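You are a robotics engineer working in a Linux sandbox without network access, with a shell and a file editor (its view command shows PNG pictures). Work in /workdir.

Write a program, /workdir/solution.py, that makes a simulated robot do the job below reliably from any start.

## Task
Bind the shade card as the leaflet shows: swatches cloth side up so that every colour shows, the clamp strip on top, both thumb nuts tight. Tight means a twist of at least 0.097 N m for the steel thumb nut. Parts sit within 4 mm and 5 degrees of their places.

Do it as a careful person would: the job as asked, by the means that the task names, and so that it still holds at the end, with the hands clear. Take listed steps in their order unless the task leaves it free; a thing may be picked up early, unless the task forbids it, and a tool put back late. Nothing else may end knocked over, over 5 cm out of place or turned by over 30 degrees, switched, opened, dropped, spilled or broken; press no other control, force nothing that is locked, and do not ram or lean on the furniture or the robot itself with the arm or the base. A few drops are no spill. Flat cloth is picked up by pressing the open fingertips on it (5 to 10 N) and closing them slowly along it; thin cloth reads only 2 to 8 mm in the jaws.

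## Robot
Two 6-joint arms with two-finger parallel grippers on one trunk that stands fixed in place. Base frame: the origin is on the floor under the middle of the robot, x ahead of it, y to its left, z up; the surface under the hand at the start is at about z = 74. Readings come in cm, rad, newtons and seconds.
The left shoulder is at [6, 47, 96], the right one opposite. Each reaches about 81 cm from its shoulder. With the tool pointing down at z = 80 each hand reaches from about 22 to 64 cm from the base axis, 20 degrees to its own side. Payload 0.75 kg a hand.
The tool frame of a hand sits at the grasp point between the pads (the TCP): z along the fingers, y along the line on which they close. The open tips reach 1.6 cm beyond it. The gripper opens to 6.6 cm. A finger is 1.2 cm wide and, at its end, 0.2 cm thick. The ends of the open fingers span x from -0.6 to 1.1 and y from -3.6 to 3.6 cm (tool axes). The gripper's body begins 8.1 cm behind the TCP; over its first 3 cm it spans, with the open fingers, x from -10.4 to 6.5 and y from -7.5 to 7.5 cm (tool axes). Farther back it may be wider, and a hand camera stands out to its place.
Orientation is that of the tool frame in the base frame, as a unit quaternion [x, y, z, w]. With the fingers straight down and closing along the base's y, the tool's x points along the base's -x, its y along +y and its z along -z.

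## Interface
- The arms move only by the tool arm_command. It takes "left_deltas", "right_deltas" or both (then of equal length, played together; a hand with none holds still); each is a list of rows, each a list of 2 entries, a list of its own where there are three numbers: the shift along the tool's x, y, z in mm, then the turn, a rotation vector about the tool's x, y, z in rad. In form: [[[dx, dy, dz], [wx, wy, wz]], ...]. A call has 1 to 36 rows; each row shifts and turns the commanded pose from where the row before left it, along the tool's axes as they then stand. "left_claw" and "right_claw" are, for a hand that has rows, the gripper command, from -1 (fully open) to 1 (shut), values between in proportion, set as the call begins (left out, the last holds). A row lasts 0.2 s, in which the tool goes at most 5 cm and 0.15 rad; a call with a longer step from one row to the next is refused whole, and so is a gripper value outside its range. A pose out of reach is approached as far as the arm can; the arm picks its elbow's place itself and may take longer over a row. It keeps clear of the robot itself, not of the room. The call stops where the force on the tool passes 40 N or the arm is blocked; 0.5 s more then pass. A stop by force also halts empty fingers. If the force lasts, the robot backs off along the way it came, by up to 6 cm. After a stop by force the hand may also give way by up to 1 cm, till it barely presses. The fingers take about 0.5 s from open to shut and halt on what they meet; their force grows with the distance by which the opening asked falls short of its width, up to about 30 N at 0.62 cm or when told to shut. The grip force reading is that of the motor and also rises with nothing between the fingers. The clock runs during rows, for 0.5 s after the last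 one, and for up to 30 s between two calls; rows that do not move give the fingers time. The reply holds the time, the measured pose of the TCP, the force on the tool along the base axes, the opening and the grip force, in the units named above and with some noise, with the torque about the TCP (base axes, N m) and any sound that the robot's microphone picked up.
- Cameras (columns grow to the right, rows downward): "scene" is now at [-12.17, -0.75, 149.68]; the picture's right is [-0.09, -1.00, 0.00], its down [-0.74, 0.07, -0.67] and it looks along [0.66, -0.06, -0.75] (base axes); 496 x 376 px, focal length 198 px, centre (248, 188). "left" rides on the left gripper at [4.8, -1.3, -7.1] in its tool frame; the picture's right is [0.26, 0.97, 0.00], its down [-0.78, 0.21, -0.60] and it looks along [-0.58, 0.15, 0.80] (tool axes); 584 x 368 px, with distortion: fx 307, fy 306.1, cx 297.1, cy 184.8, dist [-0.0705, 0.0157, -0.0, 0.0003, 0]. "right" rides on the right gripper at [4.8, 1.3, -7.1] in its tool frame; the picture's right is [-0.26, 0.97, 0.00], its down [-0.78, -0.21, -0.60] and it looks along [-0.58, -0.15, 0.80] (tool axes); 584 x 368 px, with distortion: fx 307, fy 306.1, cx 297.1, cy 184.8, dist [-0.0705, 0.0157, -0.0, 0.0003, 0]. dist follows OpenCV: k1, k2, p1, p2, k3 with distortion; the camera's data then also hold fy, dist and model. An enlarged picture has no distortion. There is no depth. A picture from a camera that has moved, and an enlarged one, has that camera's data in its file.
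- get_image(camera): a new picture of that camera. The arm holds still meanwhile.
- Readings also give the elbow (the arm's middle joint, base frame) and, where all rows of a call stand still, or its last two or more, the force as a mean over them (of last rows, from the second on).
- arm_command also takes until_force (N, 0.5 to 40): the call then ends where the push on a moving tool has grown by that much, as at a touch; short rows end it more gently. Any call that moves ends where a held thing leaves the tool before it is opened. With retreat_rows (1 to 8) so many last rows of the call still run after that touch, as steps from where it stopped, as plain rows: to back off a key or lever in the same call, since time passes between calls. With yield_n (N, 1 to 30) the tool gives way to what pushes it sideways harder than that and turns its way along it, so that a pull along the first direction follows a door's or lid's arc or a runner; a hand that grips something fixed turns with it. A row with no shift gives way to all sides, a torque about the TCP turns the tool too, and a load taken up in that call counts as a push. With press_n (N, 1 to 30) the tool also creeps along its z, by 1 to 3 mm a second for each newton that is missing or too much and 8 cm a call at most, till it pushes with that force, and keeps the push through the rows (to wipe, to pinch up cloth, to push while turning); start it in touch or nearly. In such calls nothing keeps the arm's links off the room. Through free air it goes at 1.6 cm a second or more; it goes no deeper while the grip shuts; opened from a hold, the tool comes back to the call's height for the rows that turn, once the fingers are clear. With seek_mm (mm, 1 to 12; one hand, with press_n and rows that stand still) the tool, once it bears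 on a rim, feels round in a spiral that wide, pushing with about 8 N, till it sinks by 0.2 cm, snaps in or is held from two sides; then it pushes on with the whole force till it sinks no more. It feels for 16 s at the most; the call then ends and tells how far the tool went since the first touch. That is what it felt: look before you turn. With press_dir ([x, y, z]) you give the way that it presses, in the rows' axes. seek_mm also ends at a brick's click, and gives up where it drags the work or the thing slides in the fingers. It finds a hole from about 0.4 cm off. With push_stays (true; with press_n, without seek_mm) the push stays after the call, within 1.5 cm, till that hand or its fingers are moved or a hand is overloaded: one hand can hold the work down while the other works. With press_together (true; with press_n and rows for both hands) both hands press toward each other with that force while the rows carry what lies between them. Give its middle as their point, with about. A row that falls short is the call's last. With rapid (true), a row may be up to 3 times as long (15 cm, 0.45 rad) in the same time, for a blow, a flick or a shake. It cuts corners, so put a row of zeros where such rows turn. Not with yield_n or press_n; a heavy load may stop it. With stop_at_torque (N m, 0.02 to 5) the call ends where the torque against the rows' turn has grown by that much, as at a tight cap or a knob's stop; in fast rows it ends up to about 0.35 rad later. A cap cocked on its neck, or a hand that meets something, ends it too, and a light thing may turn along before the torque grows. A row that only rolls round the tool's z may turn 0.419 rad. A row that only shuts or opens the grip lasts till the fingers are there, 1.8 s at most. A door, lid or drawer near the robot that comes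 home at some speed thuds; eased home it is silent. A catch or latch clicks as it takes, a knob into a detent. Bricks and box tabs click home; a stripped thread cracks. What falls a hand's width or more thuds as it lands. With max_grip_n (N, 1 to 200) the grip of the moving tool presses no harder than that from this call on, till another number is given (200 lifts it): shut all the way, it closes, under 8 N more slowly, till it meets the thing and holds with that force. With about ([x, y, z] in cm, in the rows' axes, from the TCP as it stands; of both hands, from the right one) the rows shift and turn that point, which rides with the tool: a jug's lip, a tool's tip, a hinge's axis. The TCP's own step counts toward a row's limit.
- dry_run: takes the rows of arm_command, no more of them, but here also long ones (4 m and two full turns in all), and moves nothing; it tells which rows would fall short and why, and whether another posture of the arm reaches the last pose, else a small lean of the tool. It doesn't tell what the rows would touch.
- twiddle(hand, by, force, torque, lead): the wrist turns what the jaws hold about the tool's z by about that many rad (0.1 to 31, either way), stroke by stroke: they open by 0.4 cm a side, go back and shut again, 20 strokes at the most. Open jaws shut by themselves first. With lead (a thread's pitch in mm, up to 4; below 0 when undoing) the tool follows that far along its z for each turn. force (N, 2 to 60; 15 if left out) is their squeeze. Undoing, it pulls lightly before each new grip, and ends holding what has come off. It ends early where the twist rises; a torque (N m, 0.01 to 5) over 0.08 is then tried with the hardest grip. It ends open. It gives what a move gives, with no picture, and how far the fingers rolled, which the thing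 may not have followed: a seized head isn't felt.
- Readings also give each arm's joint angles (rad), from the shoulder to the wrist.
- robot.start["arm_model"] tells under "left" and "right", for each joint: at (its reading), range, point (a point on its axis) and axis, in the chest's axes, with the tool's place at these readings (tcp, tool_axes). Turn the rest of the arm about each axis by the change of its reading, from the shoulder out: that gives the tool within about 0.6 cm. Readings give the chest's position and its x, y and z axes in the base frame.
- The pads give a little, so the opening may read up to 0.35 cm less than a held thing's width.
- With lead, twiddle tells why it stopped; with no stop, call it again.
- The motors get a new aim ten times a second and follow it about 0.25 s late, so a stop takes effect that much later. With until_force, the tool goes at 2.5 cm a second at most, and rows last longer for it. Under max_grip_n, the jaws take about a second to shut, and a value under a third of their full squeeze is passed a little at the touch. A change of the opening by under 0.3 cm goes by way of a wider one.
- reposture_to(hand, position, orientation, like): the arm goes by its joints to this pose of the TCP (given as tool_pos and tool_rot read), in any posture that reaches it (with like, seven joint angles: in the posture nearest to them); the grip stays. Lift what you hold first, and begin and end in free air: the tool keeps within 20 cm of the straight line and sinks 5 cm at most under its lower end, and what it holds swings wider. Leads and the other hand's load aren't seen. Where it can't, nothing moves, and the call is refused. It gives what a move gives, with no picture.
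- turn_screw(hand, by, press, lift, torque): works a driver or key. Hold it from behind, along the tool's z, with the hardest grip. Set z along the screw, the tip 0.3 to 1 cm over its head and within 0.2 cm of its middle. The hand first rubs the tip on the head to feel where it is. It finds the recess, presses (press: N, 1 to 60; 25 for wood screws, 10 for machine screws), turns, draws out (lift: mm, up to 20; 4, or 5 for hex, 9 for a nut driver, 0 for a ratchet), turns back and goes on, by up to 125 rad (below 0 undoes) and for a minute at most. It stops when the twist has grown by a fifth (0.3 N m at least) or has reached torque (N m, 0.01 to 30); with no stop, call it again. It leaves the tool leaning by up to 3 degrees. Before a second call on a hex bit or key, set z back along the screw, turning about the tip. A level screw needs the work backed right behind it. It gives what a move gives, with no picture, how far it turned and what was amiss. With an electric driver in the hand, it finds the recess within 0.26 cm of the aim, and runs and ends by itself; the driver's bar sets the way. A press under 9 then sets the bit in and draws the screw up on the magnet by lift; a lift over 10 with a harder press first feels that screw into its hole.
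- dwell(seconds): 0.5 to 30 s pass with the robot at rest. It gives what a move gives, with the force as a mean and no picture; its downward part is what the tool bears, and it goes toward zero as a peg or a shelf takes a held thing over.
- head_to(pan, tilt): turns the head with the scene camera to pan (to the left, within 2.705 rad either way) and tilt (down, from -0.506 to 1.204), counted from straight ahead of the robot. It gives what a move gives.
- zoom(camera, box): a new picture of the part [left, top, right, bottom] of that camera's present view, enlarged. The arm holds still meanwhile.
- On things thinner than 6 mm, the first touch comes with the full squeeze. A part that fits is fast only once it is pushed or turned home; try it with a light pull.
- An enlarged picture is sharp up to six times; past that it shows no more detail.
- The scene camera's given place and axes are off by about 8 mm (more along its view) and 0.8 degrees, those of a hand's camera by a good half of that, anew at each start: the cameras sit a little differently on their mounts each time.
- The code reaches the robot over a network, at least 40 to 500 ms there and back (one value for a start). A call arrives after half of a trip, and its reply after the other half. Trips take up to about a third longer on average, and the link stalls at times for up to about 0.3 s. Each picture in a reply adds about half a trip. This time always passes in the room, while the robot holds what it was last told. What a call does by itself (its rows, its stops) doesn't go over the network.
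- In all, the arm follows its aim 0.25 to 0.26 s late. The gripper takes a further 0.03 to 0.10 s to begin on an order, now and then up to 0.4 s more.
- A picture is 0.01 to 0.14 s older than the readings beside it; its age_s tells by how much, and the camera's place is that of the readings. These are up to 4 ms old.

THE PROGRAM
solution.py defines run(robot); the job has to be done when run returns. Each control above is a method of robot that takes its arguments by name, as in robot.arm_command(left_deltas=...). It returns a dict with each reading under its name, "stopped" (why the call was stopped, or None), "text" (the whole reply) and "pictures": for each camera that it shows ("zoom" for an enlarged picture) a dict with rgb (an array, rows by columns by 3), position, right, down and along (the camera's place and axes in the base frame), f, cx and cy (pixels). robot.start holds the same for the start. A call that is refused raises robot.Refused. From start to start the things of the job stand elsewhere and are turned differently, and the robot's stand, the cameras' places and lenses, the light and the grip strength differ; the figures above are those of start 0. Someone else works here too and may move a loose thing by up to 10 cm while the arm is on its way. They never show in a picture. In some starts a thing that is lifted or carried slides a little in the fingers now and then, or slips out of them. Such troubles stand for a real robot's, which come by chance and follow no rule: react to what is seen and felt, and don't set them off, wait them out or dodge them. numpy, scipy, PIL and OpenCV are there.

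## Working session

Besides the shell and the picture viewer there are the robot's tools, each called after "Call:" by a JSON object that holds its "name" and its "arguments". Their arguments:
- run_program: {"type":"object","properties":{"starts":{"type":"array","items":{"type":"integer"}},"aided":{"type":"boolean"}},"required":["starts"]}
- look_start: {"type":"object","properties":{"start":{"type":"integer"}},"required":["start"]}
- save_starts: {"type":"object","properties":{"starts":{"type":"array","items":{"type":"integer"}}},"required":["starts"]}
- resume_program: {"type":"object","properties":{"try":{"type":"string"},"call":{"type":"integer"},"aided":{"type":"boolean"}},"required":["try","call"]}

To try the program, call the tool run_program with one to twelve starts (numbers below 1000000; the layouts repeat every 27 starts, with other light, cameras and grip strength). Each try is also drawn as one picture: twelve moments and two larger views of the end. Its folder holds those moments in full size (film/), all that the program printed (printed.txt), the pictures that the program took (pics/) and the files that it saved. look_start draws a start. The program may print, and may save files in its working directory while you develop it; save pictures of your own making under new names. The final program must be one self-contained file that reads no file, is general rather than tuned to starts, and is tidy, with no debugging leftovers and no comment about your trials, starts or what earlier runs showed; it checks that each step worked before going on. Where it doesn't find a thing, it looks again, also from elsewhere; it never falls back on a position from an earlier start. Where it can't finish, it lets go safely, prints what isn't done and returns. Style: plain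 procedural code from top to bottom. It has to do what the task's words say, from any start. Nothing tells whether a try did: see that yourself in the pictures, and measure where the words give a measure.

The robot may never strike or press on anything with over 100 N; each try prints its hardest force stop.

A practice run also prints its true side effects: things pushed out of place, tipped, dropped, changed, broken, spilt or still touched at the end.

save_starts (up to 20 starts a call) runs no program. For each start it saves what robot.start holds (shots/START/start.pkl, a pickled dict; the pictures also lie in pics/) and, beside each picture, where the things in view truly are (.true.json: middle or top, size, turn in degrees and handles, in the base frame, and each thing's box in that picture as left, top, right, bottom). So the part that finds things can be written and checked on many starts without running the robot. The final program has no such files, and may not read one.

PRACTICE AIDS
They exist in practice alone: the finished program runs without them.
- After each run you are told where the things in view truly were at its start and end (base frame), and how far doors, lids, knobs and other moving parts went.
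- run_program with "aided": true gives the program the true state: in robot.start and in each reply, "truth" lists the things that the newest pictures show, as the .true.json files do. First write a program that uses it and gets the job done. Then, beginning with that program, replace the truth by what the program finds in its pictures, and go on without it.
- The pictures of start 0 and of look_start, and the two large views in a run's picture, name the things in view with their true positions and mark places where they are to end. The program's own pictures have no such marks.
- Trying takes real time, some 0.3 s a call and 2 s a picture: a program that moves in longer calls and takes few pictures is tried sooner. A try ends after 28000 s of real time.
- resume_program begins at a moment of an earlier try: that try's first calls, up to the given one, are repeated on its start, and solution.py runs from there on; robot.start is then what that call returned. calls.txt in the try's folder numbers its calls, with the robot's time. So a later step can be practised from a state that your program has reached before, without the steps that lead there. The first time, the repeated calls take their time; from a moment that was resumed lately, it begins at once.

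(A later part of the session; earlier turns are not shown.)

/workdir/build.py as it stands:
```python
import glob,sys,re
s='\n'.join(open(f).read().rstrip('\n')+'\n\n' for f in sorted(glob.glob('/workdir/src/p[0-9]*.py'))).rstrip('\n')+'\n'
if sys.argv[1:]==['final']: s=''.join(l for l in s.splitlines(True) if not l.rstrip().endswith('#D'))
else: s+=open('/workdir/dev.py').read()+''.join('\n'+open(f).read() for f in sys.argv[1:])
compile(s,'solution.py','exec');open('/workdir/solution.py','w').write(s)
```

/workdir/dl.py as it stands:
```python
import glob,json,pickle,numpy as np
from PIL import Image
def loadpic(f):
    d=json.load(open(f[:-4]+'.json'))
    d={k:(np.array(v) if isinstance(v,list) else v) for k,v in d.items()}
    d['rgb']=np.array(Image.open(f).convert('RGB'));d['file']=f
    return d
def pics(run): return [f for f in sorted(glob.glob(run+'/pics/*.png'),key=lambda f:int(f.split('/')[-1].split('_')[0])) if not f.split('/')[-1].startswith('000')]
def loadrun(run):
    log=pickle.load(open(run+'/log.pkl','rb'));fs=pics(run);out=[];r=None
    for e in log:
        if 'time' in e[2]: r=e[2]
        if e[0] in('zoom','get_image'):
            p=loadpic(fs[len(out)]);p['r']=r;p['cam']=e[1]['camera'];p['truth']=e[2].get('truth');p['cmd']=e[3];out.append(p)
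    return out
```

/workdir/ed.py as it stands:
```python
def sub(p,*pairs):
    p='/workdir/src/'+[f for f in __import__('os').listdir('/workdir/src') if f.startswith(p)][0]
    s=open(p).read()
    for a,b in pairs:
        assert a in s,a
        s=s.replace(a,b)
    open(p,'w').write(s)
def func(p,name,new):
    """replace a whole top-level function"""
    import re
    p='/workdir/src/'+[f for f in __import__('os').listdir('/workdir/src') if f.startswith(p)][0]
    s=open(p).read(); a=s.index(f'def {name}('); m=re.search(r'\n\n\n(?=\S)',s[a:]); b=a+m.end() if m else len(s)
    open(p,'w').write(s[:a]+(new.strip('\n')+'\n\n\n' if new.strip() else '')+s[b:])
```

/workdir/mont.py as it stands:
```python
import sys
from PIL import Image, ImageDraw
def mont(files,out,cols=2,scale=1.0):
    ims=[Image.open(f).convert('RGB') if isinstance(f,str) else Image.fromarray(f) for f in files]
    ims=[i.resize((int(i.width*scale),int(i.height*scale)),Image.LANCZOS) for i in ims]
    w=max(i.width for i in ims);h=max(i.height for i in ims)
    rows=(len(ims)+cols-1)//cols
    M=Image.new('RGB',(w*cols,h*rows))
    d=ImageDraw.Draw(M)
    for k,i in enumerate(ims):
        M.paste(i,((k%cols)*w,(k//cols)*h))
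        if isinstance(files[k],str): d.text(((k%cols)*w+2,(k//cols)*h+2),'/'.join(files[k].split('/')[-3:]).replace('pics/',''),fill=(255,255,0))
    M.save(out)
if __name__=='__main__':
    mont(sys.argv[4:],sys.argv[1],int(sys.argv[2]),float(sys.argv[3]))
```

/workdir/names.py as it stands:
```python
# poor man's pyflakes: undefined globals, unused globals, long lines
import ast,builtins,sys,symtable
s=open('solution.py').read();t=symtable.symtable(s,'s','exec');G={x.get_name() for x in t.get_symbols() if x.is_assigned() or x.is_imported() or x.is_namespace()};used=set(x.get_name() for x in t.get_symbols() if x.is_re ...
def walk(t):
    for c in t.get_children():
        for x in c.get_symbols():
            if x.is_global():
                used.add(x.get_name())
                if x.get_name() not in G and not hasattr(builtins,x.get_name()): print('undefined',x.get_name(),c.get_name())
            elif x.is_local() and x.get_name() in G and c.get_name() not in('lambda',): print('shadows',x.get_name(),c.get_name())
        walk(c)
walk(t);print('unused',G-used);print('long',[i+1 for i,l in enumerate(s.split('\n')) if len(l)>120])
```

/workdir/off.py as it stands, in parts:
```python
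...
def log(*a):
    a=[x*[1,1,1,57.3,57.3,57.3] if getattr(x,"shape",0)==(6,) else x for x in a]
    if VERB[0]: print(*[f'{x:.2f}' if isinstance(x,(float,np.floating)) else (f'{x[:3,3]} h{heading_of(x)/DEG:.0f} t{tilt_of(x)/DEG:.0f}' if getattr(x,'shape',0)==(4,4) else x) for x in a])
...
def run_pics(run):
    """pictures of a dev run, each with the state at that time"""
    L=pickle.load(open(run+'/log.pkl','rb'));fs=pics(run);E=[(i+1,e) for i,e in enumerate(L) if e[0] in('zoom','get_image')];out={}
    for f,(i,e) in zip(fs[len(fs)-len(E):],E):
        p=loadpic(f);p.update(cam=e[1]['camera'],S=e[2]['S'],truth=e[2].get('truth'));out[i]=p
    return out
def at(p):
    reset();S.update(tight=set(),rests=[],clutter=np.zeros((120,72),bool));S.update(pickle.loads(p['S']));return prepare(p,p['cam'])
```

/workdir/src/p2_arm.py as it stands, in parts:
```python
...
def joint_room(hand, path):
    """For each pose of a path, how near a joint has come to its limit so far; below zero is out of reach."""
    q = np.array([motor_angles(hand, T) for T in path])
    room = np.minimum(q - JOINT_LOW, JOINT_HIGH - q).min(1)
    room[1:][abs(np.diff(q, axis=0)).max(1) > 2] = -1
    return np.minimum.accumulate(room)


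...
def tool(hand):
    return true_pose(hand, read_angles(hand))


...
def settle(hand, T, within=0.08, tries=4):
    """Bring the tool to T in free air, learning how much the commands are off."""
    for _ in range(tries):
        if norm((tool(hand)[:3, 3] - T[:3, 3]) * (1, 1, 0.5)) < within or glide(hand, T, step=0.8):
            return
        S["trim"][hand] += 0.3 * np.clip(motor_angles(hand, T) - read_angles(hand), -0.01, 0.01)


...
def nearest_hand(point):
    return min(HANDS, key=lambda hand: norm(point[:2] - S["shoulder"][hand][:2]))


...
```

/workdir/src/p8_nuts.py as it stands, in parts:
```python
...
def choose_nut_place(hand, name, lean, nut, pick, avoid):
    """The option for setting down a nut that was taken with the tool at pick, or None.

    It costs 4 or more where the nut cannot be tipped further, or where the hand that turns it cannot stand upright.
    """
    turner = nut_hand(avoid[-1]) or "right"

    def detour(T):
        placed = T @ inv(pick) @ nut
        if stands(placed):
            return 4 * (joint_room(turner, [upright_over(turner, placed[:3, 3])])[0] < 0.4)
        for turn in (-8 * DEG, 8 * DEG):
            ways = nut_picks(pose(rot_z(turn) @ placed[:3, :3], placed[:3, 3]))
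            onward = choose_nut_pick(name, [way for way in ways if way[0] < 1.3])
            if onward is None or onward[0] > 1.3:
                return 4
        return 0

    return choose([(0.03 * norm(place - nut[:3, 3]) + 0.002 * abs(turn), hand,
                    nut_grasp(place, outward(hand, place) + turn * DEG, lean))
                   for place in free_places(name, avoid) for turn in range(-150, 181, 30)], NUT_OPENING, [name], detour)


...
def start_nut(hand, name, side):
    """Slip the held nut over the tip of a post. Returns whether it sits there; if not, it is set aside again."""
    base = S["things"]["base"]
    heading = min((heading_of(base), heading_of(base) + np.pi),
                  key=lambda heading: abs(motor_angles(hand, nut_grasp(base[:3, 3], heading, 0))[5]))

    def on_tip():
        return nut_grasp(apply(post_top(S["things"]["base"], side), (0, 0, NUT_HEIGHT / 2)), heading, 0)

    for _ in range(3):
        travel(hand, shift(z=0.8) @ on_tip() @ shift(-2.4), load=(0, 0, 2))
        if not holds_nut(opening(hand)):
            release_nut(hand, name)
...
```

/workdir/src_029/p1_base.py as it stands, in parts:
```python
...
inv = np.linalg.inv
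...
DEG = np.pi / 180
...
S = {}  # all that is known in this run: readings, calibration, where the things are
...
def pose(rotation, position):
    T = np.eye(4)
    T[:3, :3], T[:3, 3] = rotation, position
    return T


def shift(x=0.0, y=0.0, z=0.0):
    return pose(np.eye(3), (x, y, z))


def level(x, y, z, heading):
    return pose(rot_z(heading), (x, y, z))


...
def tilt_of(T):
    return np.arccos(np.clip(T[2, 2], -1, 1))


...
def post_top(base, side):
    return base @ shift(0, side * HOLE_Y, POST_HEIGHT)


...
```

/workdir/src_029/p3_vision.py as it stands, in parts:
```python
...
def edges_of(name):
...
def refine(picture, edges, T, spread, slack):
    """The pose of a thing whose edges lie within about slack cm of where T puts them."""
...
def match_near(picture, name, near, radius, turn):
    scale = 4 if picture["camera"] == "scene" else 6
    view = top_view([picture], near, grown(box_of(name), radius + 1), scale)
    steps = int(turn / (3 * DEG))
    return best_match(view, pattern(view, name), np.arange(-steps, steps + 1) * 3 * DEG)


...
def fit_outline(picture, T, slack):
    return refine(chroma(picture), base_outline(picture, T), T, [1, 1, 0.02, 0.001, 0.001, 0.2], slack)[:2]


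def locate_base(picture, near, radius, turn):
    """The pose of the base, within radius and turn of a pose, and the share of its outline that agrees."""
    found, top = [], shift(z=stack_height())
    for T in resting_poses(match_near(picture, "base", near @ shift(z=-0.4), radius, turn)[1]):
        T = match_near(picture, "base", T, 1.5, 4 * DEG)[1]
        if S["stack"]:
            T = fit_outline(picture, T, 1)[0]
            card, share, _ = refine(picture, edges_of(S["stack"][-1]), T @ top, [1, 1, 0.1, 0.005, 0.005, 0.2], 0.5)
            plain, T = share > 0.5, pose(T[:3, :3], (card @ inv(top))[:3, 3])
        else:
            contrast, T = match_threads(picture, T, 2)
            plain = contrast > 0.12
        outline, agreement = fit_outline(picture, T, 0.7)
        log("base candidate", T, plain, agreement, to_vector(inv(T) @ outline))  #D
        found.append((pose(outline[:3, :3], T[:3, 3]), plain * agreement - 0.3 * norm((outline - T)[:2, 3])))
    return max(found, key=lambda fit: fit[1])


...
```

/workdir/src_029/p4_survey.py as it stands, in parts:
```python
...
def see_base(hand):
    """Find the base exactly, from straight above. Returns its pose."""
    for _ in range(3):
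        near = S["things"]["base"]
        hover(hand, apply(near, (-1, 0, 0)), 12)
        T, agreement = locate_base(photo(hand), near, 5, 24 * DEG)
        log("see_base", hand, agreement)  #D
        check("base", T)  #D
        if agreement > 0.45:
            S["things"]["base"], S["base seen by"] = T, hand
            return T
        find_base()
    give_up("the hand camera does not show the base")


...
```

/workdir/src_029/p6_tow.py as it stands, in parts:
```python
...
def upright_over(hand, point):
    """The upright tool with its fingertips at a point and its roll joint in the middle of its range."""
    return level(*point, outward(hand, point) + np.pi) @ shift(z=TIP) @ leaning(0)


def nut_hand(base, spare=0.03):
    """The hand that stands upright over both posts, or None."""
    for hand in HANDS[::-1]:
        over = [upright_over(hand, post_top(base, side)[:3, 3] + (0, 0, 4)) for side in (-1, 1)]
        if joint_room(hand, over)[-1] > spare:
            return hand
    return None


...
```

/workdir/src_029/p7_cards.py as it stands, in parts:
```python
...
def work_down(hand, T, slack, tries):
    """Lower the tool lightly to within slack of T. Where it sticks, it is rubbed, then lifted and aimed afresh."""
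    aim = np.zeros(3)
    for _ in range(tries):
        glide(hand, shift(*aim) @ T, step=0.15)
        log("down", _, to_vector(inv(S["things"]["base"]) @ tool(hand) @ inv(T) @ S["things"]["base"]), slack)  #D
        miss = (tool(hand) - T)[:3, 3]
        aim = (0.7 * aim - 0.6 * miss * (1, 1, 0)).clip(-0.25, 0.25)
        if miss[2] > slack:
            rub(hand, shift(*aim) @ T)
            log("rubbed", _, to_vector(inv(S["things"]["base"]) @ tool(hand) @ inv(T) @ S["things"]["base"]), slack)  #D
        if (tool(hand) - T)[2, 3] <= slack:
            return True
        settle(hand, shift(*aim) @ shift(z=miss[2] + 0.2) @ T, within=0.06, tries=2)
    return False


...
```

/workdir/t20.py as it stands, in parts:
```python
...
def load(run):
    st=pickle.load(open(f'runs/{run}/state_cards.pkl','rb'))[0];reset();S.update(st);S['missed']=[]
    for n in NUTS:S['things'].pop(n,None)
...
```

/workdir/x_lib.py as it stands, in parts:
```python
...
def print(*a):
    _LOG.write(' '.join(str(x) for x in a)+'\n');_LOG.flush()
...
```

View /workdir/m.png

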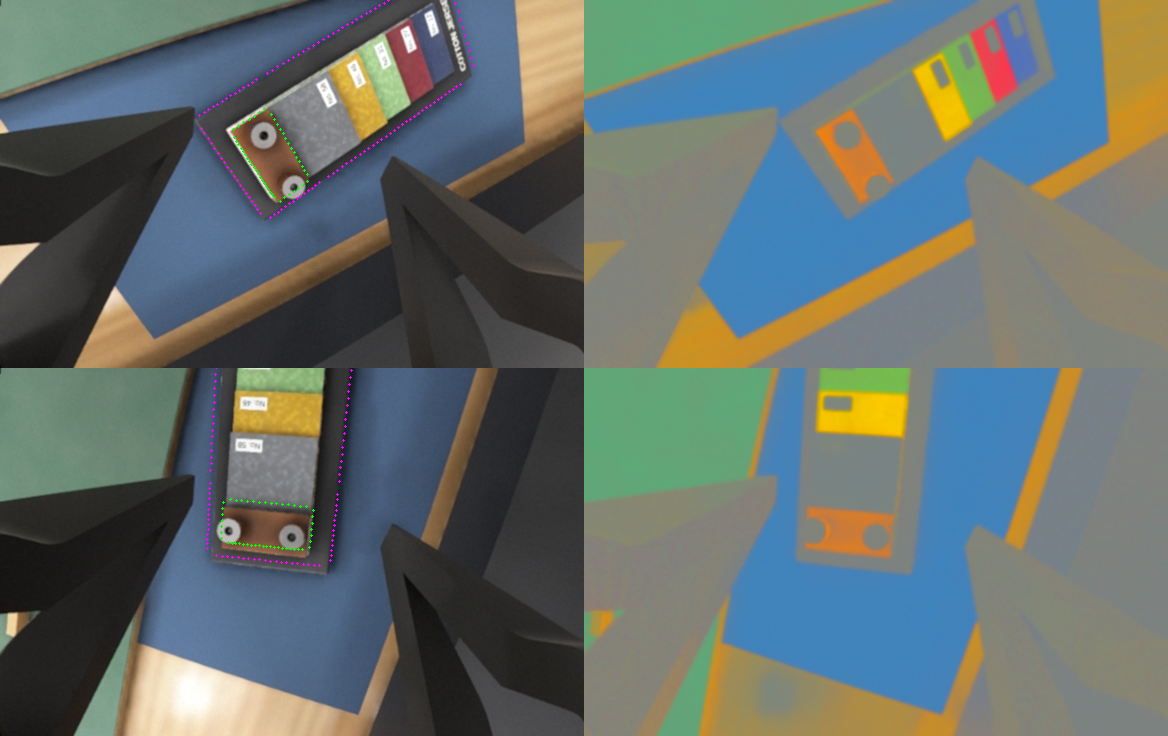

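```bash
cd /workdir && cat > e.py <<'E'
from ed import *
sub('p3',('''            T = fit_outline(picture, T, 1)[0]
            card, share, _ = refine(picture, edges_of(S["stack"][-1]), T @ top, [1, 1, 0.1, 0.005, 0.005, 0.2], 0.5)
            plain, T = share > 0.5, pose(T[:3, :3], (card @ inv(top))[:3, 3])
''','''            score, card = match_near(picture, S["stack"][-1], fit_outline(picture, T, 1)[0] @ top, 1, 0)
            plain, T = score > 0.3, card @ inv(top)
'''))
sub('p4',('agreement > 0.45','agreement > 0.35'))
func('p6','nut_hand','''
def nut_hand(base, spare=0.03):
    """The hand that is nearer to the posts, if it stands upright over both; or None."""
    hand = nearest_hand(base[:3, 3] - (0, 2, 0))
    over = [upright_over(hand, post_top(base, side)[:3, 3] + (0, 0, 4)) for side in (-1, 1)]
    return hand if joint_room(hand, over)[-1] > spare else None
''')
sub('p6',('base[:3, 3] - (0, 2, 0)','base[:3, 3]'))
E
python e.py; cat > t21.py <<'E'
from off import *
import re
for d in sorted(glob.glob('runs/02[689]_*')):
    P=None
    for l in open(d+'/log.txt'):
        m=re.match(r'\[(\d+) \d+s\] see_base \S+ (\S+)',l)
        if m and (float(m[2])<.7 or int(m[1])>110):
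            P=P or run_pics(d);p=at(P[int(m[1])]);T,a=locate_base(p,S['things']['base'],5,24*DEG)
            t=[t for t in p['truth'] or [] if 'base' in t['name']]
            e=(inv(level(*t[0]['centre'][:2],t[0]['foot_top_z'][0]+1.2,(t[0]['yaw']+90)*DEG)@shift(8.5))@T)[:3,3] if t else ''
            print(d[5:],m[1],len(S['stack']),m[2],round(a,2),e,t and t[0]['tilt'],round(tilt_of(T)/DEG))
E
python t21.py; for d in runs/02[89]_*; do python - $d <<'E'
import sys,pickle,numpy as np
st=pickle.load(open(sys.argv[1]+'/state_cards.pkl','rb'))[0];b=st['things']['base'][:2,3];print(sys.argv[1][-3:],b.round(),min(np.hypot(b[0]-6,b[1]-s) for s in(47,-47)).round(),end=' | ')
E
done
```

```text
026_start10 256 5 0.68 0.87 [-0.13  0.07 -0.01] 0 0
026_start9 96 0 0.54 0.52 [0.17 0.3  0.  ] 0 0
028_start108 37 0 0.47 0.47 [-0.02 -0.18  0.  ] 0 0
028_start108 66 0 0.53 0.55 [-0.3   0.11  0.  ] 0 0
028_start112 196 3 0.86 0.9 [-0.23 -0.21 -0.01] 0 0
028_start112 205 3 0.85 0.88 [-0.18 -0.21 -0.01] 0 0
028_start123 40 0 0.48 0.48 [ 0.07 -0.03  0.  ] 0 0
028_start126 55 0 -0.10 -0.1 [-0.31  0.32  0.65] 0 8
028_start126 61 0 0.63 0.63 [0.04 0.23 0.  ] 0 0
028_start132 229 5 0.91 0.91 [-0.11  0.31  0.  ] 0 0
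028_start132 244 5 0.90 0.89 [-0.15  0.31 -0.01] 0 0
028_start132 260 5 0.92 0.9 [-0.11  0.33  0.01] 0 0
028_start132 276 5 0.89 0.89 [-0.15  0.31 -0.  ] 0 0
028_start132 291 5 0.88 0.89 [-0.14  0.31  0.  ] 0 0
028_start132 306 5 0.92 0.91 [-0.16  0.29  0.  ] 0 0
029_start137 197 4 0.67 0.94 [ 0.08  0.78 -0.01] 0 0
029_start141 53 0 0.63 0.63 [-0.08  0.42  0.  ] 0 0
029_start147 37 0 0.63 0.63 [-0.23  0.4   0.  ] 0 0
029_start148 362 6 0.54 0.5 [ 0.27  0.75 -0.01] 0 0
029_start148 383 6 0.53 0.48 [ 0.35  0.72 -0.01] 0 0
029_start148 511 6 0.52 0.47 [ 0.31  0.56 -0.01] 0 0
029_start148 533 6 -0.14 0.93 [ 0.23  0.7  -0.01] 0 0
029_start148 540 6 0.49 0.5 [ 0.32  0.69 -0.01] 0 0
029_start158 37 0 0.50 0.48 [-0.37 -0.34  0.67] 7 7
108 [ 30. -10.] 44.0 | 109 [ 29. -10.] 43.0 | 112 [ 28. -10.] 42.0 | 116 [ 30. -10.] 44.0 | 118 [30. -9.] 45.0 | 119 [ 29. -13.] 42.0 | 123 [ 29. -10.] 44.0 | 124 [ 29. -11.] 43.0 | 126 [ 33. -10.] 46.0 | 129 [ 30. -11.] 44.0 | 132 [30. -9.] 45.0 | 133 [ 30. -12.] 43.0 | 137 [31. 11.] 44.0 | 138 [29.  9.] 45.0 | 140 [29. -9.] 44.0 | 141 [30. 13.] 42.0 | 142 [32. 11.] 44.0 | 144 [ 28. -12.] 42.0 | 147 [29. -9.] 44.0 | 148 [28.  7.] 46.0 | 153 [28. -5.] 47.0 | 154 [ 28. -11.] 42.0 | 158 [31. 11.] 44.0 | 161 [ 29. -11.] 43.0 | 
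```

```bash
cd /workdir && for s in 137 158; do echo == $s; awk '/MARK cards/{f=1} /nut first nut/{f=0} f' runs/029_start$s/log.txt | grep -A11 -m1 tips | cut -c1-130; done; echo == 153;  awk '/MARK cards/{f=1} /tips/{f=0} f' runs/029_start153/log.txt | cut -c1-130; echo == 147; awk '/take strip/{f=1} /MARK cards/{f=0} f' runs/029_start147/log.txt | cut -c1-120
```

```text
== 137
[287 694s] tips [0.72 0.44] [ 0.34  0.14 -0.21  0.    0.   -0.07]
[287 694s] gripped nut 0.84 [ 0.02 -0.11  0.01] 0.39 [(79.8, 156.0, 1)]
[292 702s] over [ 0.01  0.02 -0.09 -0.08  0.18  0.08]
[293 705s] down 0 [-0.17 -0.13  0.76 -0.26  0.57  0.32] 0.50
[294 713s] rubbed 0 [-0.32 -0.18  0.76 -0.3   0.98  0.06] 0.50
[297 718s] down 1 [-0.03 -0.08  0.76 -0.27  0.41  0.07] 0.50
[298 726s] rubbed 1 [-0.28 -0.13  0.76 -0.41  0.75  0.07] 0.50
[301 732s] down 2 [-0.01 -0.02  0.75 -0.21  0.16 -0.09] 0.50
[302 739s] rubbed 2 [-0.02  0.02  0.2   0.06  0.23 -0.1 ] 0.50
[303 739s] gripped nut 0.92 [0.03 0.15 0.27] 0.04 [(78.5, 165.0, 0)]
[306 744s] gripped nut 0.97 [0.02 0.2  0.27] 0.02 [(78.5, 165.0, 0)]
[316 767s] gripped nut 0.97 [0.09 0.26 0.2 ] 0.07 [(78.4, -154.0, 0)]
== 158
[222 512s] tips [0.71 0.63] [ 0.02  0.28 -0.18  0.    0.   -0.03]
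[222 512s] gripped nut 0.92 [ 0.02 -0.04  0.15] 0.44 [(80.0, -12.0, 0)]
[227 521s] over [ 0.04 -0.02 -0.15  0.14  0.2   0.07]
[228 523s] down 0 [-0.26 -0.13  0.77 -0.29  0.64 -0.04] 0.50
[229 531s] rubbed 0 [-0.31 -0.14  0.78 -0.42  1.13 -0.03] 0.50
[232 536s] down 1 [-0.08 -0.09  0.74 -0.3   0.64 -0.03] 0.50
[233 544s] rubbed 1 [-0.33 -0.12  0.74 -0.17  1.2   0.13] 0.50
[236 550s] down 2 [-0.24 -0.05  0.74 -0.28  0.8  -0.2 ] 0.50
[237 557s] rubbed 2 [-0.04  0.04  0.16 -0.02  0.28 -0.27] 0.50
[238 557s] gripped nut 0.97 [0.   0.16 0.23] 0.19 [(78.5, -10.0, 0)]
[241 561s] gripped nut 0.98 [-0.02  0.2   0.34] 0.38 [(78.5, -10.0, 0)]
[251 587s] gripped nut 0.97 [0.01 0.19 0.24] 0.35 [(78.4, 25.0, 0)]
== 153
[203 521s] MARK cards
[205 528s] nut standing 0.95 1.00 [ 64.55 -40.67  75.82] h-0.0 t0.0
[207 536s] nut standing 0.94 0.98 [ 64.51 -40.73  75.87] h-0.0 t0.2
[211 544s] at nut [-0.47 -0.05 -0.73  0.1  -0.61 -0.14]
[215 555s] nut standing 0.95 1.00 [ 64.54 -40.73  75.85] h0.0 t0.0
[217 562s] nut standing 0.95 1.00 [ 64.47 -40.76  75.88] h-0.0 t0.2
[221 570s] at nut [-0.36  0.19 -0.23 -0.4  -0.48 -0.13]
[225 579s] nut standing 0.96 0.97 [ 64.55 -40.74  75.84] h-0.0 t0.0
[227 588s] nut standing 0.98 0.98 [ 64.49 -40.7   75.89] h-0.0 t0.2
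[231 596s] at nut [-0.24 -0.09 -0.26  0.14 -0.45 -0.01]
[235 606s] nut standing 0.97 1.00 [ 64.57 -40.68  75.84] h-0.0 t0.0
[237 611s] nut standing 0.97 1.00 [ 64.46 -40.67  75.91] h-0.0 t0.1
[241 619s] at nut [0.04 0.02 0.21 0.02 0.06 0.01]
== 147
[182 417s] take strip 0.00 right [ 56.76 -30.42  78.01] h-0.6 t152.0
[186 433s] see_card strip 1.00 1 [-0.04 -0.02 -0.   -0.   -0.09  0.22]
[188 435s] see_card strip 1.00 1 [-0.04  0.04  0.01  0.35  0.02  0.08]
[192 441s] at grasp [ 0.06 -0.01 -0.05  0.23  0.05 -0.19]
[196 449s] in hand 0.93 [-0.02  0.01 -0.07  0.21 -3.73 -0.09]
[196 449s] tips [0.57 0.87] [ 0.02  0.17  0.09  0.    0.   -0.36]
[201 457s] over [ 0.05  0.13  3.84 -0.04 -0.05 -0.02]
[202 460s] down 0 [-0.04 -0.04  0.    0.09 -0.05  0.12] 0.35
[203 463s] down 0 [ 0.03 -0.03  0.25  0.16 -0.11  0.18] 0.58
[207 467s] tips [0.61 0.83] [ 0.01  0.   -0.01  0.    0.    0.23]
[208 467s] see_card strip 0.85 1 [-0.01  0.16  0.33 -8.65 -0.31 -0.21]
[208 467s] laid [-0.02  0.16  0.33 -8.65 -0.29 -0.45]
[208 467s] take strip 0.00 right [29.8  -8.49 78.73] h-98.2 t150.5
[210 470s] see_card strip 0.85 1 [-0.02  0.09 -0.06 -7.52 -2.95 -0.72]
[212 472s] see_card strip 0.96 1 [-0.04 -0.16 -0.1  19.27  2.38  1.19]
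[212 472s] take strip 0.00 right [29.48 -8.35 78.61] h-103.6 t151.0
[214 476s] see_card strip 0.94 1 [ 0.06 -0.02  0.1  -1.5   0.03 -0.25]
[216 478s] see_card strip 0.88 1 [-0.07  0.01 -0.23  0.56  0.21 -1.01]
[218 481s] at grasp [-0.02  0.01  0.05  0.07 -0.01  0.18]
[222 486s] in hand 0.95 [ 0.03  0.01  0.07  0.16 -2.9  -0.49]
[222 486s] tips [0.63 0.78] [-0.02 -0.02  0.04  0.    0.    0.05]
[226 493s] over [ 0.04  0.01  3.8   0.06 -0.09  0.02]
[227 495s] down 0 [ 0.06 -0.01 -0.13  0.05 -0.09  0.06] 0.35
[228 498s] down 0 [ 0.03  0.02  0.38  0.18 -0.16 -0.14] 0.58
[232 503s] tips [0.63 0.81] [ 0.02  0.03 -0.04  0.    0.   -0.29]
[233 503s] see_card strip 1.00 1 [ 0.03 -0.01  0.04 -0.41  0.12 -0.23]
[233 503s] laid [ 0.01 -0.04  0.04 -0.41  0.12  0.06]
```

```bash
cd /workdir && cat > e.py <<'E'
from ed import *
sub('p7',('''        if (tool(hand) - T)[2, 3] <= slack:
            return True
        settle(hand, shift(*aim) @ shift(z=miss[2] + 0.2) @ T, within=0.06, tries=2)
''','''            miss = (tool(hand) - T)[:3, 3]
        if miss[2] <= slack:
            return True
        aim -= 0.4 * miss * (1, 1, 0)
        settle(hand, shift(*aim / 2) @ shift(z=miss[2] + 0.2) @ T, within=0.06, tries=2)
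'''),('.clip(-0.25, 0.25)','.clip(-0.3, 0.3)'))
E
python e.py; python build.py final && python names.py; python build.py; cp -r src src_030; python t12.py 1
```

```text
unused {'run'}
long []
0 r14r14r25 g3.5 t2
1 l14l14l24 g1.7 t3
2 l14l14l26 g2.3 t7
3 l9l14l14l15l4Pl9 g-0.8 t16
4 r35Pr16 g2.3 t2
5 r14r30 g1.8 t1
6 l12Pl12 g3.8 t1
7 r26Pr25 g1.6 t2
8 l38Pl22 g2.0 t2
9 r37 g-0.3 t3
10 r13Pr21 g-0.3 t1
11 l14l29 g1.6 t2
12 r25Pr13 g1.7 t1
13 Pr9r9 g2.8 t0
14 l14l36 g2.4 t2
15 l14l14l23 g2.7 t5
16 l14l32 g2.2 t0
17 r18Pr25 g1.9 t2
18 r23Pr30 g2.5 t1
19 r22 g-4.4 t0
20 l14l27 g2.2 t1
21 l14l14l24 g2.0 t5
22 l9r14r14r20 g2.1 t10
23 Pr12r10 g1.2 t1
24 l30l16Pl23 g1.8 t3
25 l14l27 g2.3 t0
26 l14l27l11l24 g-0.9 t7
```

Call:
{"name": "run_program", "arguments": {"starts": [140,142,169,175,149,152,155,157], "aided": true}}

```text
start 140: the program ran to its end; ended at 255 s after 124 calls; force stops 0; side effects: none; picture: runs/030_start140/film.png
truly, at the start (base frame, cm): shade card base middle [50.5, 0.8, 77.3], turned -106.0 degrees; blue swatch middle [53.4, -22.4, 76.6], turned -90.0 degrees; red swatch middle [53.5, 17.1, 76.6], turned -90.0 degrees; green swatch middle [51.5, 37.1, 76.6], turned -90.0 degrees; yellow swatch middle [50.4, -11.9, 76.6], turned -90.0 degrees; grey swatch middle [49.5, 27.1, 76.6], turned -90.0 degrees; clamp strip middle [57.4, -33.4, 76.6], turned -90.0 degrees; steel thumb nut middle [42.0, -10.6, 75.9], turned -108.0 degrees; steel thumb nut middle [65.5, -10.9, 75.9], turned -96.0 degrees; swatch board middle [53.5, 2.6, 75.2], turned -90.0 degrees; pink face towel middle [44.4, -52.6, 76.3], its own corners [[52.6, -52.9, 75.7], [50.3, -60.5, 74.7], [46.9, -62.7, 75.8], [36.8, -45.1, 81.9]], 38% lying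 open
truly, at the end (base frame, cm): shade card base middle [31.3, -0.1, 76.1], turned 173.0 degrees; blue swatch middle [31.1, -0.5, 75.4], turned 173.0 degrees; red swatch middle [51.6, 1.8, 75.4], turned -10.0 degrees; green swatch middle [51.5, 37.1, 76.6], turned -90.0 degrees; yellow swatch middle [50.4, -11.9, 76.6], turned -90.0 degrees; grey swatch middle [49.5, 27.1, 76.6], turned -90.0 degrees; clamp strip middle [57.4, -33.5, 76.6], turned -90.0 degrees; steel thumb nut middle [42.0, -10.6, 75.9], turned -108.0 degrees; steel thumb nut middle [65.5, -10.9, 75.9], turned -96.0 degrees; pink face towel middle [44.4, -52.6, 76.3], its own corners [[52.6, -52.9, 75.7], [50.3, -60.5, 74.7], [46.9, -62.7, 75.8], [36.8, -45.1, 81.9]], 38% lying open; towel basket middle [54.5, -53.6, 77.0], turned -90.0 degrees; green face towel middle [63.2, -53.9, 76.9], its own corners [[57.7, -46.1, 75.7], [62.2, -53.4, 74.7], [71.9, -62.7, 79.5], [63.5, -44.5, 76.9]], 29% lying open
Stopped: the red card does not go onto the posts. Not done: red, green, yellow, grey, strip, first nut, second nut.

start 142: the program ran to its end; ended at 1124 s after 425 calls; force stops 0; side effects: none; picture: runs/030_start142/film.png
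truly, at the start (base frame, cm): shade card base middle [43.8, 2.2, 77.3], turned 73.0 degrees; blue swatch middle [53.3, -21.7, 76.6], turned -88.0 degrees; red swatch middle [52.1, 17.8, 76.6], turned -88.0 degrees; green swatch middle [49.5, 37.8, 76.6], turned -88.0 degrees; yellow swatch middle [50.0, -11.2, 76.6], turned -88.0 degrees; grey swatch middle [47.8, 27.7, 76.6], turned -88.0 degrees; clamp strip middle [57.6, -32.5, 76.6], turned -88.0 degrees; steel thumb nut middle [49.8, -41.6, 74.7], turned -1.0 degrees; steel thumb nut middle [54.6, -27.5, 75.9], turned 19.0 degrees; swatch board middle [52.5, 3.3, 75.2], turned -88.0 degrees; pink face towel middle [44.4, -52.6, 76.3], its own corners [[52.6, -52.9, 75.7], [50.3, -60.5, 74.7], [46.8, -62.8, 75.8], [36.8, -45.2, 81.9]], 38% lying open
truly, at the end (base frame, cm): shade card base middle [31.3, 2.1, 76.1], turned 4.0 degrees; blue swatch middle [31.3, 2.4, 75.4], turned 5.0 degrees; red swatch middle [31.2, 3.8, 75.7], turned 5.0 degrees; green swatch middle [31.0, 5.1, 76.0], turned 4.0 degrees; yellow swatch middle [30.9, 6.6, 76.3], turned 4.0 degrees; grey swatch middle [30.8, 7.9, 76.6], turned 4.0 degrees; clamp strip middle [30.6, 10.4, 77.0], turned 4.0 degrees; steel thumb nut middle [32.7, 10.6, 78.0], turned 110.0 degrees; steel thumb nut middle [28.7, 10.3, 78.0], turned 44.0 degrees; pink face towel middle [44.4, -52.6, 76.3], its own corners [[52.6, -52.9, 75.7], [50.3, -60.5, 74.7], [46.8, -62.8, 75.8], [36.8, -45.2, 81.9]], 38% lying open; towel basket middle [54.5, -53.6, 77.0], turned -90.0 degrees; green face towel middle [63.2, -53.9, 76.9], its own corners [[57.7, -46.2, 75.7], [62.2, -53.4, 74.7], [71.9, -62.7, 79.5], [63.5, -44.5, 76.9]], 29% lying open
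The shade card is bound and both nuts are tight.

start 169: the program ran to its end; ended at 1194 s after 454 calls; force stops 0; side effects: none; picture: runs/030_start169/film.png
truly, at the start (base frame, cm): shade card base middle [43.8, 2.2, 77.3], turned 73.0 degrees; blue swatch middle [53.3, -21.6, 76.6], turned -88.0 degrees; red swatch middle [52.1, 17.8, 76.6], turned -88.0 degrees; green swatch middle [49.5, 37.8, 76.6], turned -88.0 degrees; yellow swatch middle [50.0, -11.2, 76.6], turned -88.0 degrees; grey swatch middle [47.8, 27.7, 76.6], turned -88.0 degrees; clamp strip middle [57.6, -32.5, 76.6], turned -88.0 degrees; steel thumb nut middle [49.8, -41.6, 74.7], turned -1.0 degrees; steel thumb nut middle [54.6, -27.5, 75.9], turned 19.0 degrees; swatch board middle [52.5, 3.3, 75.2], turned -88.0 degrees; pink face towel middle [44.4, -52.6, 76.3], its own corners [[52.6, -52.9, 75.7], [50.3, -60.5, 74.7], [46.9, -62.7, 75.8], [36.8, -45.1, 81.9]], 38% lying open; towel basket middle [54.5, -53.6, 77.0], turned -90.0 degrees
truly, at the end (base frame, cm): shade card base middle [32.1, 3.0, 76.1], turned 2.0 degrees; blue swatch middle [32.1, 3.3, 75.4], turned 2.0 degrees; red swatch middle [32.1, 4.7, 75.7], turned 1.0 degrees; green swatch middle [32.1, 6.1, 76.0], turned 1.0 degrees; yellow swatch middle [31.9, 7.5, 76.3], turned 1.0 degrees; grey swatch middle [32.0, 8.8, 76.6], turned 1.0 degrees; clamp strip middle [31.9, 11.4, 77.0], turned 1.0 degrees; steel thumb nut middle [33.9, 11.4, 78.0], turned -171.0 degrees; steel thumb nut middle [29.9, 11.3, 78.0], turned 35.0 degrees; pink face towel middle [44.4, -52.6, 76.3], its own corners [[52.6, -52.8, 75.7], [50.4, -60.5, 74.7], [46.9, -62.7, 75.5], [36.7, -45.3, 81.9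]], 38% lying open; towel basket middle [54.5, -53.6, 77.0], turned -90.0 degrees; green face towel middle [63.2, -53.8, 76.9], its own corners [[57.6, -46.1, 75.7], [62.1, -53.3, 74.7], [72.0, -62.6, 79.2], [63.4, -44.5, 76.9]], 29% lying open
The shade card is bound and both nuts are tight.

start 175: the program ran to its end; ended at 1027 s after 444 calls; force stops 0; side effects: none; picture: runs/030_start175/film.png
truly, at the start (base frame, cm): shade card base middle [33.6, -4.4, 76.9], turned 12.0 degrees; blue swatch middle [53.3, -19.1, 76.6], turned -91.0 degrees; red swatch middle [54.1, 20.4, 76.6], turned -91.0 degrees; green swatch middle [52.5, 40.4, 76.6], turned -91.0 degrees; yellow swatch middle [50.5, -8.5, 76.6], turned -91.0 degrees; grey swatch middle [50.3, 30.5, 76.6], turned -91.0 degrees; clamp strip middle [57.1, -30.2, 76.6], turned -91.0 degrees; steel thumb nut middle [61.1, -36.8, 75.9], turned 48.0 degrees; pink face towel middle [44.4, -52.6, 76.3], its own corners [[52.6, -52.9, 75.7], [50.3, -60.5, 74.7], [46.9, -62.7, 75.8], [36.8, -45.1, 81.9]], 38% lying open; towel basket middle [54.5, -53.6, 77.0], turned -90.0 degrees; swatch board middle [53.8, 5.9, 75.2], turned -91.0 degrees; green face towel middle [63.2, -53.9, 76.9], its own corners [[57.7, -46.1, 75.7], [62.2, -53.4, 74.7], [71.9, -62.7, 79.5], [63.5, -44.5, 76.9]], 29% lying open
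truly, at the end (base frame, cm): shade card base middle [31.0, 1.4, 76.1], turned 2.0 degrees; blue swatch middle [31.0, 1.7, 75.4], turned 1.0 degrees; red swatch middle [30.9, 3.1, 75.7], turned 1.0 degrees; green swatch middle [30.9, 4.5, 76.0], turned 1.0 degrees; yellow swatch middle [30.8, 5.9, 76.3], turned 1.0 degrees; grey swatch middle [30.9, 7.3, 76.6], turned 1.0 degrees; clamp strip middle [30.8, 9.8, 77.0], turned 1.0 degrees; steel thumb nut middle [32.8, 9.9, 78.0], turned 73.0 degrees; steel thumb nut middle [28.8, 9.8, 78.0], turned -37.0 degrees; pink face towel middle [44.4, -52.6, 76.3], its own corners [[52.6, -52.9, 75.7], [50.3, -60.5, 74.7], [46.9, -62.7, 75.8], [36.8, -45.1, 81.9]], 38% lying open; towel basket middle [54.5, -53.6, 77.0], turned -90.0 degrees; green face towel middle [63.2, -53.9, 76.9], its own corners [[57.7, -46.1, 75.7], [62.2, -53.4, 74.7], [71.9, -62.7, 79.5], [63.5, -44.5, 76.9]], 29% lying open
The shade card is bound and both nuts are tight.

start 149: the program ran to its end; ended at 1150 s after 425 calls; force stops 0; side effects: none; picture: runs/030_start149/film.png
truly, at the start (base frame, cm): shade card base middle [46.2, 2.7, 77.3], turned -92.0 degrees; blue swatch middle [55.0, -22.0, 76.6], turned -90.0 degrees; red swatch middle [55.0, 17.5, 76.6], turned -90.0 degrees; green swatch middle [53.0, 37.5, 76.6], turned -90.0 degrees; yellow swatch middle [52.0, -11.5, 76.6], turned -90.0 degrees; grey swatch middle [51.0, 27.5, 76.6], turned -90.0 degrees; clamp strip middle [59.0, -33.0, 76.6], turned -90.0 degrees; steel thumb nut middle [59.5, -28.0, 75.9], turned -99.0 degrees; swatch board middle [55.0, 3.0, 75.2], turned -90.0 degrees; pink face towel middle [44.4, -52.6, 76.3], its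 own corners [[52.6, -52.9, 75.7], [50.3, -60.6, 74.7], [46.8, -62.8, 75.8], [36.8, -45.2, 81.9]], 38% lying open
truly, at the end (base frame, cm): shade card base middle [31.6, -1.4, 76.1], turned 166.0 degrees; blue swatch middle [31.5, -1.8, 75.4], turned 166.0 degrees; red swatch middle [31.3, -3.1, 75.7], turned 166.0 degrees; green swatch middle [31.0, -4.4, 76.0], turned 166.0 degrees; yellow swatch middle [30.5, -5.8, 76.3], turned 166.0 degrees; grey swatch middle [30.2, -7.2, 76.6], turned 166.0 degrees; clamp strip middle [29.6, -9.6, 77.0], turned 166.0 degrees; steel thumb nut middle [31.6, -10.0, 78.0], turned -112.0 degrees; steel thumb nut middle [27.7, -9.1, 78.0], turned 25.0 degrees; pink face towel middle [44.4, -52.6, 76.3], its own corners [[52.6, -52.9, 75.7], [50.3, -60.6, 74.7], [46.8, -62.8, 75.8], [36.8, -45.2, 81.9]], 38% lying open; towel basket middle [54.5, -53.6, 77.0], turned -90.0 degrees; green face towel middle [63.2, -54.0, 76.9], its own corners [[57.7, -46.2, 75.7], [62.2, -53.4, 74.7], [71.9, -62.7, 79.5], [63.5, -44.5, 76.9]], 29% lying open
The shade card is bound and both nuts are tight.

start 152: the program ran to its end; ended at 983 s after 422 calls; force stops 0; side effects: none; picture: runs/030_start152/film.png
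truly, at the start (base frame, cm): shade card base middle [44.7, 2.5, 77.3], turned 96.0 degrees; blue swatch middle [51.5, -21.2, 76.6], turned -91.0 degrees; red swatch middle [52.1, 18.3, 76.6], turned -91.0 degrees; green swatch middle [50.3, 38.3, 76.6], turned -91.0 degrees; yellow swatch middle [48.7, -10.7, 76.6], turned -91.0 degrees; grey swatch middle [48.2, 28.4, 76.6], turned -91.0 degrees; clamp strip middle [55.4, -32.2, 76.6], turned -91.0 degrees; steel thumb nut middle [57.8, -10.1, 75.9], turned 20.0 degrees; swatch board middle [51.9, 3.8, 75.2], turned -91.0 degrees
truly, at the end (base frame, cm): shade card base middle [31.1, 0.1, 76.1], turned 178.0 degrees; blue swatch middle [30.9, -0.2, 75.4], turned 179.0 degrees; red swatch middle [31.0, -1.5, 75.7], turned 178.0 degrees; green swatch middle [30.9, -2.9, 76.0], turned 178.0 degrees; yellow swatch middle [30.9, -4.3, 76.3], turned 178.0 degrees; grey swatch middle [30.9, -5.7, 76.6], turned 178.0 degrees; clamp strip middle [30.9, -8.2, 77.0], turned 178.0 degrees; steel thumb nut middle [32.8, -8.3, 78.0], turned 52.0 degrees; steel thumb nut middle [28.8, -8.2, 78.0], turned 97.0 degrees; pink face towel middle [44.4, -52.6, 76.3], its own corners [[52.6, -52.9, 75.7], [50.3, -60.5, 74.7], [46.8, -62.8, 75.8], [36.8, -45.2, 81.9]], 38% lying open; towel basket middle [54.5, -53.6, 77.0], turned -90.0 degrees; green face towel middle [63.2, -53.9, 76.9], its own corners [[57.7, -46.2, 75.7], [62.2, -53.4, 74.7], [71.9, -62.7, 79.5], [63.5, -44.5, 76.9]], 29% lying open
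The shade card is bound and both nuts are tight.

start 155: the program ran to its end; ended at 1088 s after 450 calls; force stops 0; side effects: none; picture: runs/030_start155/film.png
truly, at the start (base frame, cm): shade card base middle [45.2, -3.4, 77.3], turned -90.0 degrees; blue swatch middle [50.8, -24.0, 76.6], turned -92.0 degrees; red swatch middle [52.1, 15.5, 76.6], turned -92.0 degrees; green swatch middle [50.8, 35.5, 76.6], turned -92.0 degrees; yellow swatch middle [48.1, -13.4, 76.6], turned -92.0 degrees; grey swatch middle [48.5, 25.6, 76.6], turned -92.0 degrees; clamp strip middle [54.4, -35.2, 76.6], turned -92.0 degrees; steel thumb nut middle [60.9, -35.8, 75.9], turned -76.0 degrees; steel thumb nut middle [60.6, -17.9, 75.9], turned -115.0 degrees; swatch board middle [51.6, 1.0, 75.2], turned -92.0 degrees; pink face towel middle [44.4, -57.6, 76.3], its own corners [[52.6, -57.9, 75.7], [50.3, -65.5, 74.7], [46.9, -67.7, 75.8], [36.8, -50.1, 81.9]], 38% lying open; towel basket middle [54.5, -58.6, 77.0], turned -90.0 degrees; green face towel middle [63.2, -58.9, 76.9], its own corners [[57.7, -51.1, 75.7], [62.2, -58.4, 74.7], [71.9, -67.7, 79.5], [63.5, -49.5, 76.9]], 29% lying open; red sock middle [80.4, -45.9, 74.7], its own corners (two of the hem, then the upper outer ends) [[85.8, -27.6, 75.5], [71.5, -45.7, 74.8], [80.8, -66.0, 74.8], [88.0, -62.2, 75.1]], the middle of its top edge [81.5, -43.7, 74.6], 100% lying open; red sock middle [80.4, -45.9, 74.2], its own corners (two of the hem, then the upper outer ends) [[85.9, -27.5, 74.5], [71.5, -45.7, 74.2], [80.8, -66.1, 74.2], [88.1, -62.3, 74.2]], the middle of its top edge [81.6, -43.7, 74.2], 100% lying open
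truly, at the end (base frame, cm): shade card base middle [30.4, 3.4, 76.1], turned -6.0 degrees; blue swatch middle [30.4, 3.7, 75.4], turned -7.0 degrees; red swatch middle [30.6, 5.1, 75.7], turned -7.0 degrees; green swatch middle [30.8, 6.5, 76.0], turned -7.0 degrees; yellow swatch middle [30.8, 7.8, 76.3], turned -6.0 degrees; grey swatch middle [31.0, 9.2, 76.6], turned -7.0 degrees; clamp strip middle [31.3, 11.7, 77.0], turned -7.0 degrees; steel thumb nut middle [29.3, 11.9, 78.0], turned -56.0 degrees; steel thumb nut middle [33.3, 11.5, 78.0], turned -77.0 degrees; pink face towel middle [44.4, -57.6, 76.3], its own corners [[52.6, -57.9, 75.7], [50.3, -65.5, 74.7], [46.9, -67.7, 75.8], [36.8, -50.1, 81.9]], 38% lying open; towel basket middle [54.5, -58.6, 77.0], turned -90.0 degrees; green face towel middle [63.2, -58.9, 76.9], its own corners [[57.7, -51.1, 75.7], [62.2, -58.4, 74.7], [71.9, -67.7, 79.5], [63.5, -49.5, 76.9]], 29% lying open
The shade card is bound and both nuts are tight.

start 157: the program ran to its end; ended at 934 s after 393 calls; force stops 0; side effects: none; picture: runs/030_start157/film.png
truly, at the start (base frame, cm): shade card base middle [55.0, 3.0, 77.3], turned -90.0 degrees; blue swatch middle [55.0, -22.0, 76.6], turned -90.0 degrees; red swatch middle [55.0, 17.5, 76.6], turned -90.0 degrees; green swatch middle [53.0, 37.5, 76.6], turned -90.0 degrees; yellow swatch middle [52.0, -11.5, 76.6], turned -90.0 degrees; grey swatch middle [51.0, 27.5, 76.6], turned -90.0 degrees; clamp strip middle [59.0, -33.0, 76.6], turned -90.0 degrees; steel thumb nut middle [53.4, -29.2, 75.9], turned -175.0 degrees; steel thumb nut middle [40.4, -36.6, 75.9], turned 146.0 degrees; pink face towel middle [44.4,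 -52.6, 76.3], its own corners [[52.6, -52.9, 75.7], [50.3, -60.6, 74.7], [46.8, -62.8, 75.8], [36.8, -45.2, 81.9]], 38% lying open; towel basket middle [54.5, -53.6, 77.0], turned -90.0 degrees; swatch board middle [55.0, 3.0, 75.2], turned -90.0 degrees; green face towel middle [63.2, -54.0, 76.9], its own corners [[57.7, -46.2, 75.7], [62.2, -53.4, 74.7], [71.9, -62.7, 79.5], [63.5, -44.5, 76.9]], 29% lying open
truly, at the end (base frame, cm): shade card base middle [31.5, -2.4, 76.1], turned 171.0 degrees; blue swatch middle [31.4, -2.8, 75.4], turned 171.0 degrees; red swatch middle [31.1, -4.0, 75.7], turned 171.0 degrees; green swatch middle [30.9, -5.5, 76.0], turned 171.0 degrees; yellow swatch middle [30.8, -6.9, 76.3], turned 171.0 degrees; grey swatch middle [30.5, -8.2, 76.6], turned 171.0 degrees; clamp strip middle [30.1, -10.7, 77.0], turned 170.0 degrees; steel thumb nut middle [32.1, -11.1, 78.0], turned -148.0 degrees; steel thumb nut middle [28.1, -10.4, 78.0], turned -161.0 degrees; pink face towel middle [44.4, -52.6, 76.3], its own corners [[52.6, -52.9, 75.7], [50.3, -60.6, 74.7], [46.8, -62.8, 75.8], [36.8, -45.2, 81.9]], 38% lying open; towel basket middle [54.5, -53.6, 77.0], turned -90.0 degrees; green face towel middle [63.2, -54.0, 76.9], its own corners [[57.7, -46.2, 75.7], [62.2, -53.4, 74.7], [71.9, -62.7, 79.5], [63.5, -44.5, 76.9]], 29% lying open
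The shade card is bound and both nuts are tight.
```

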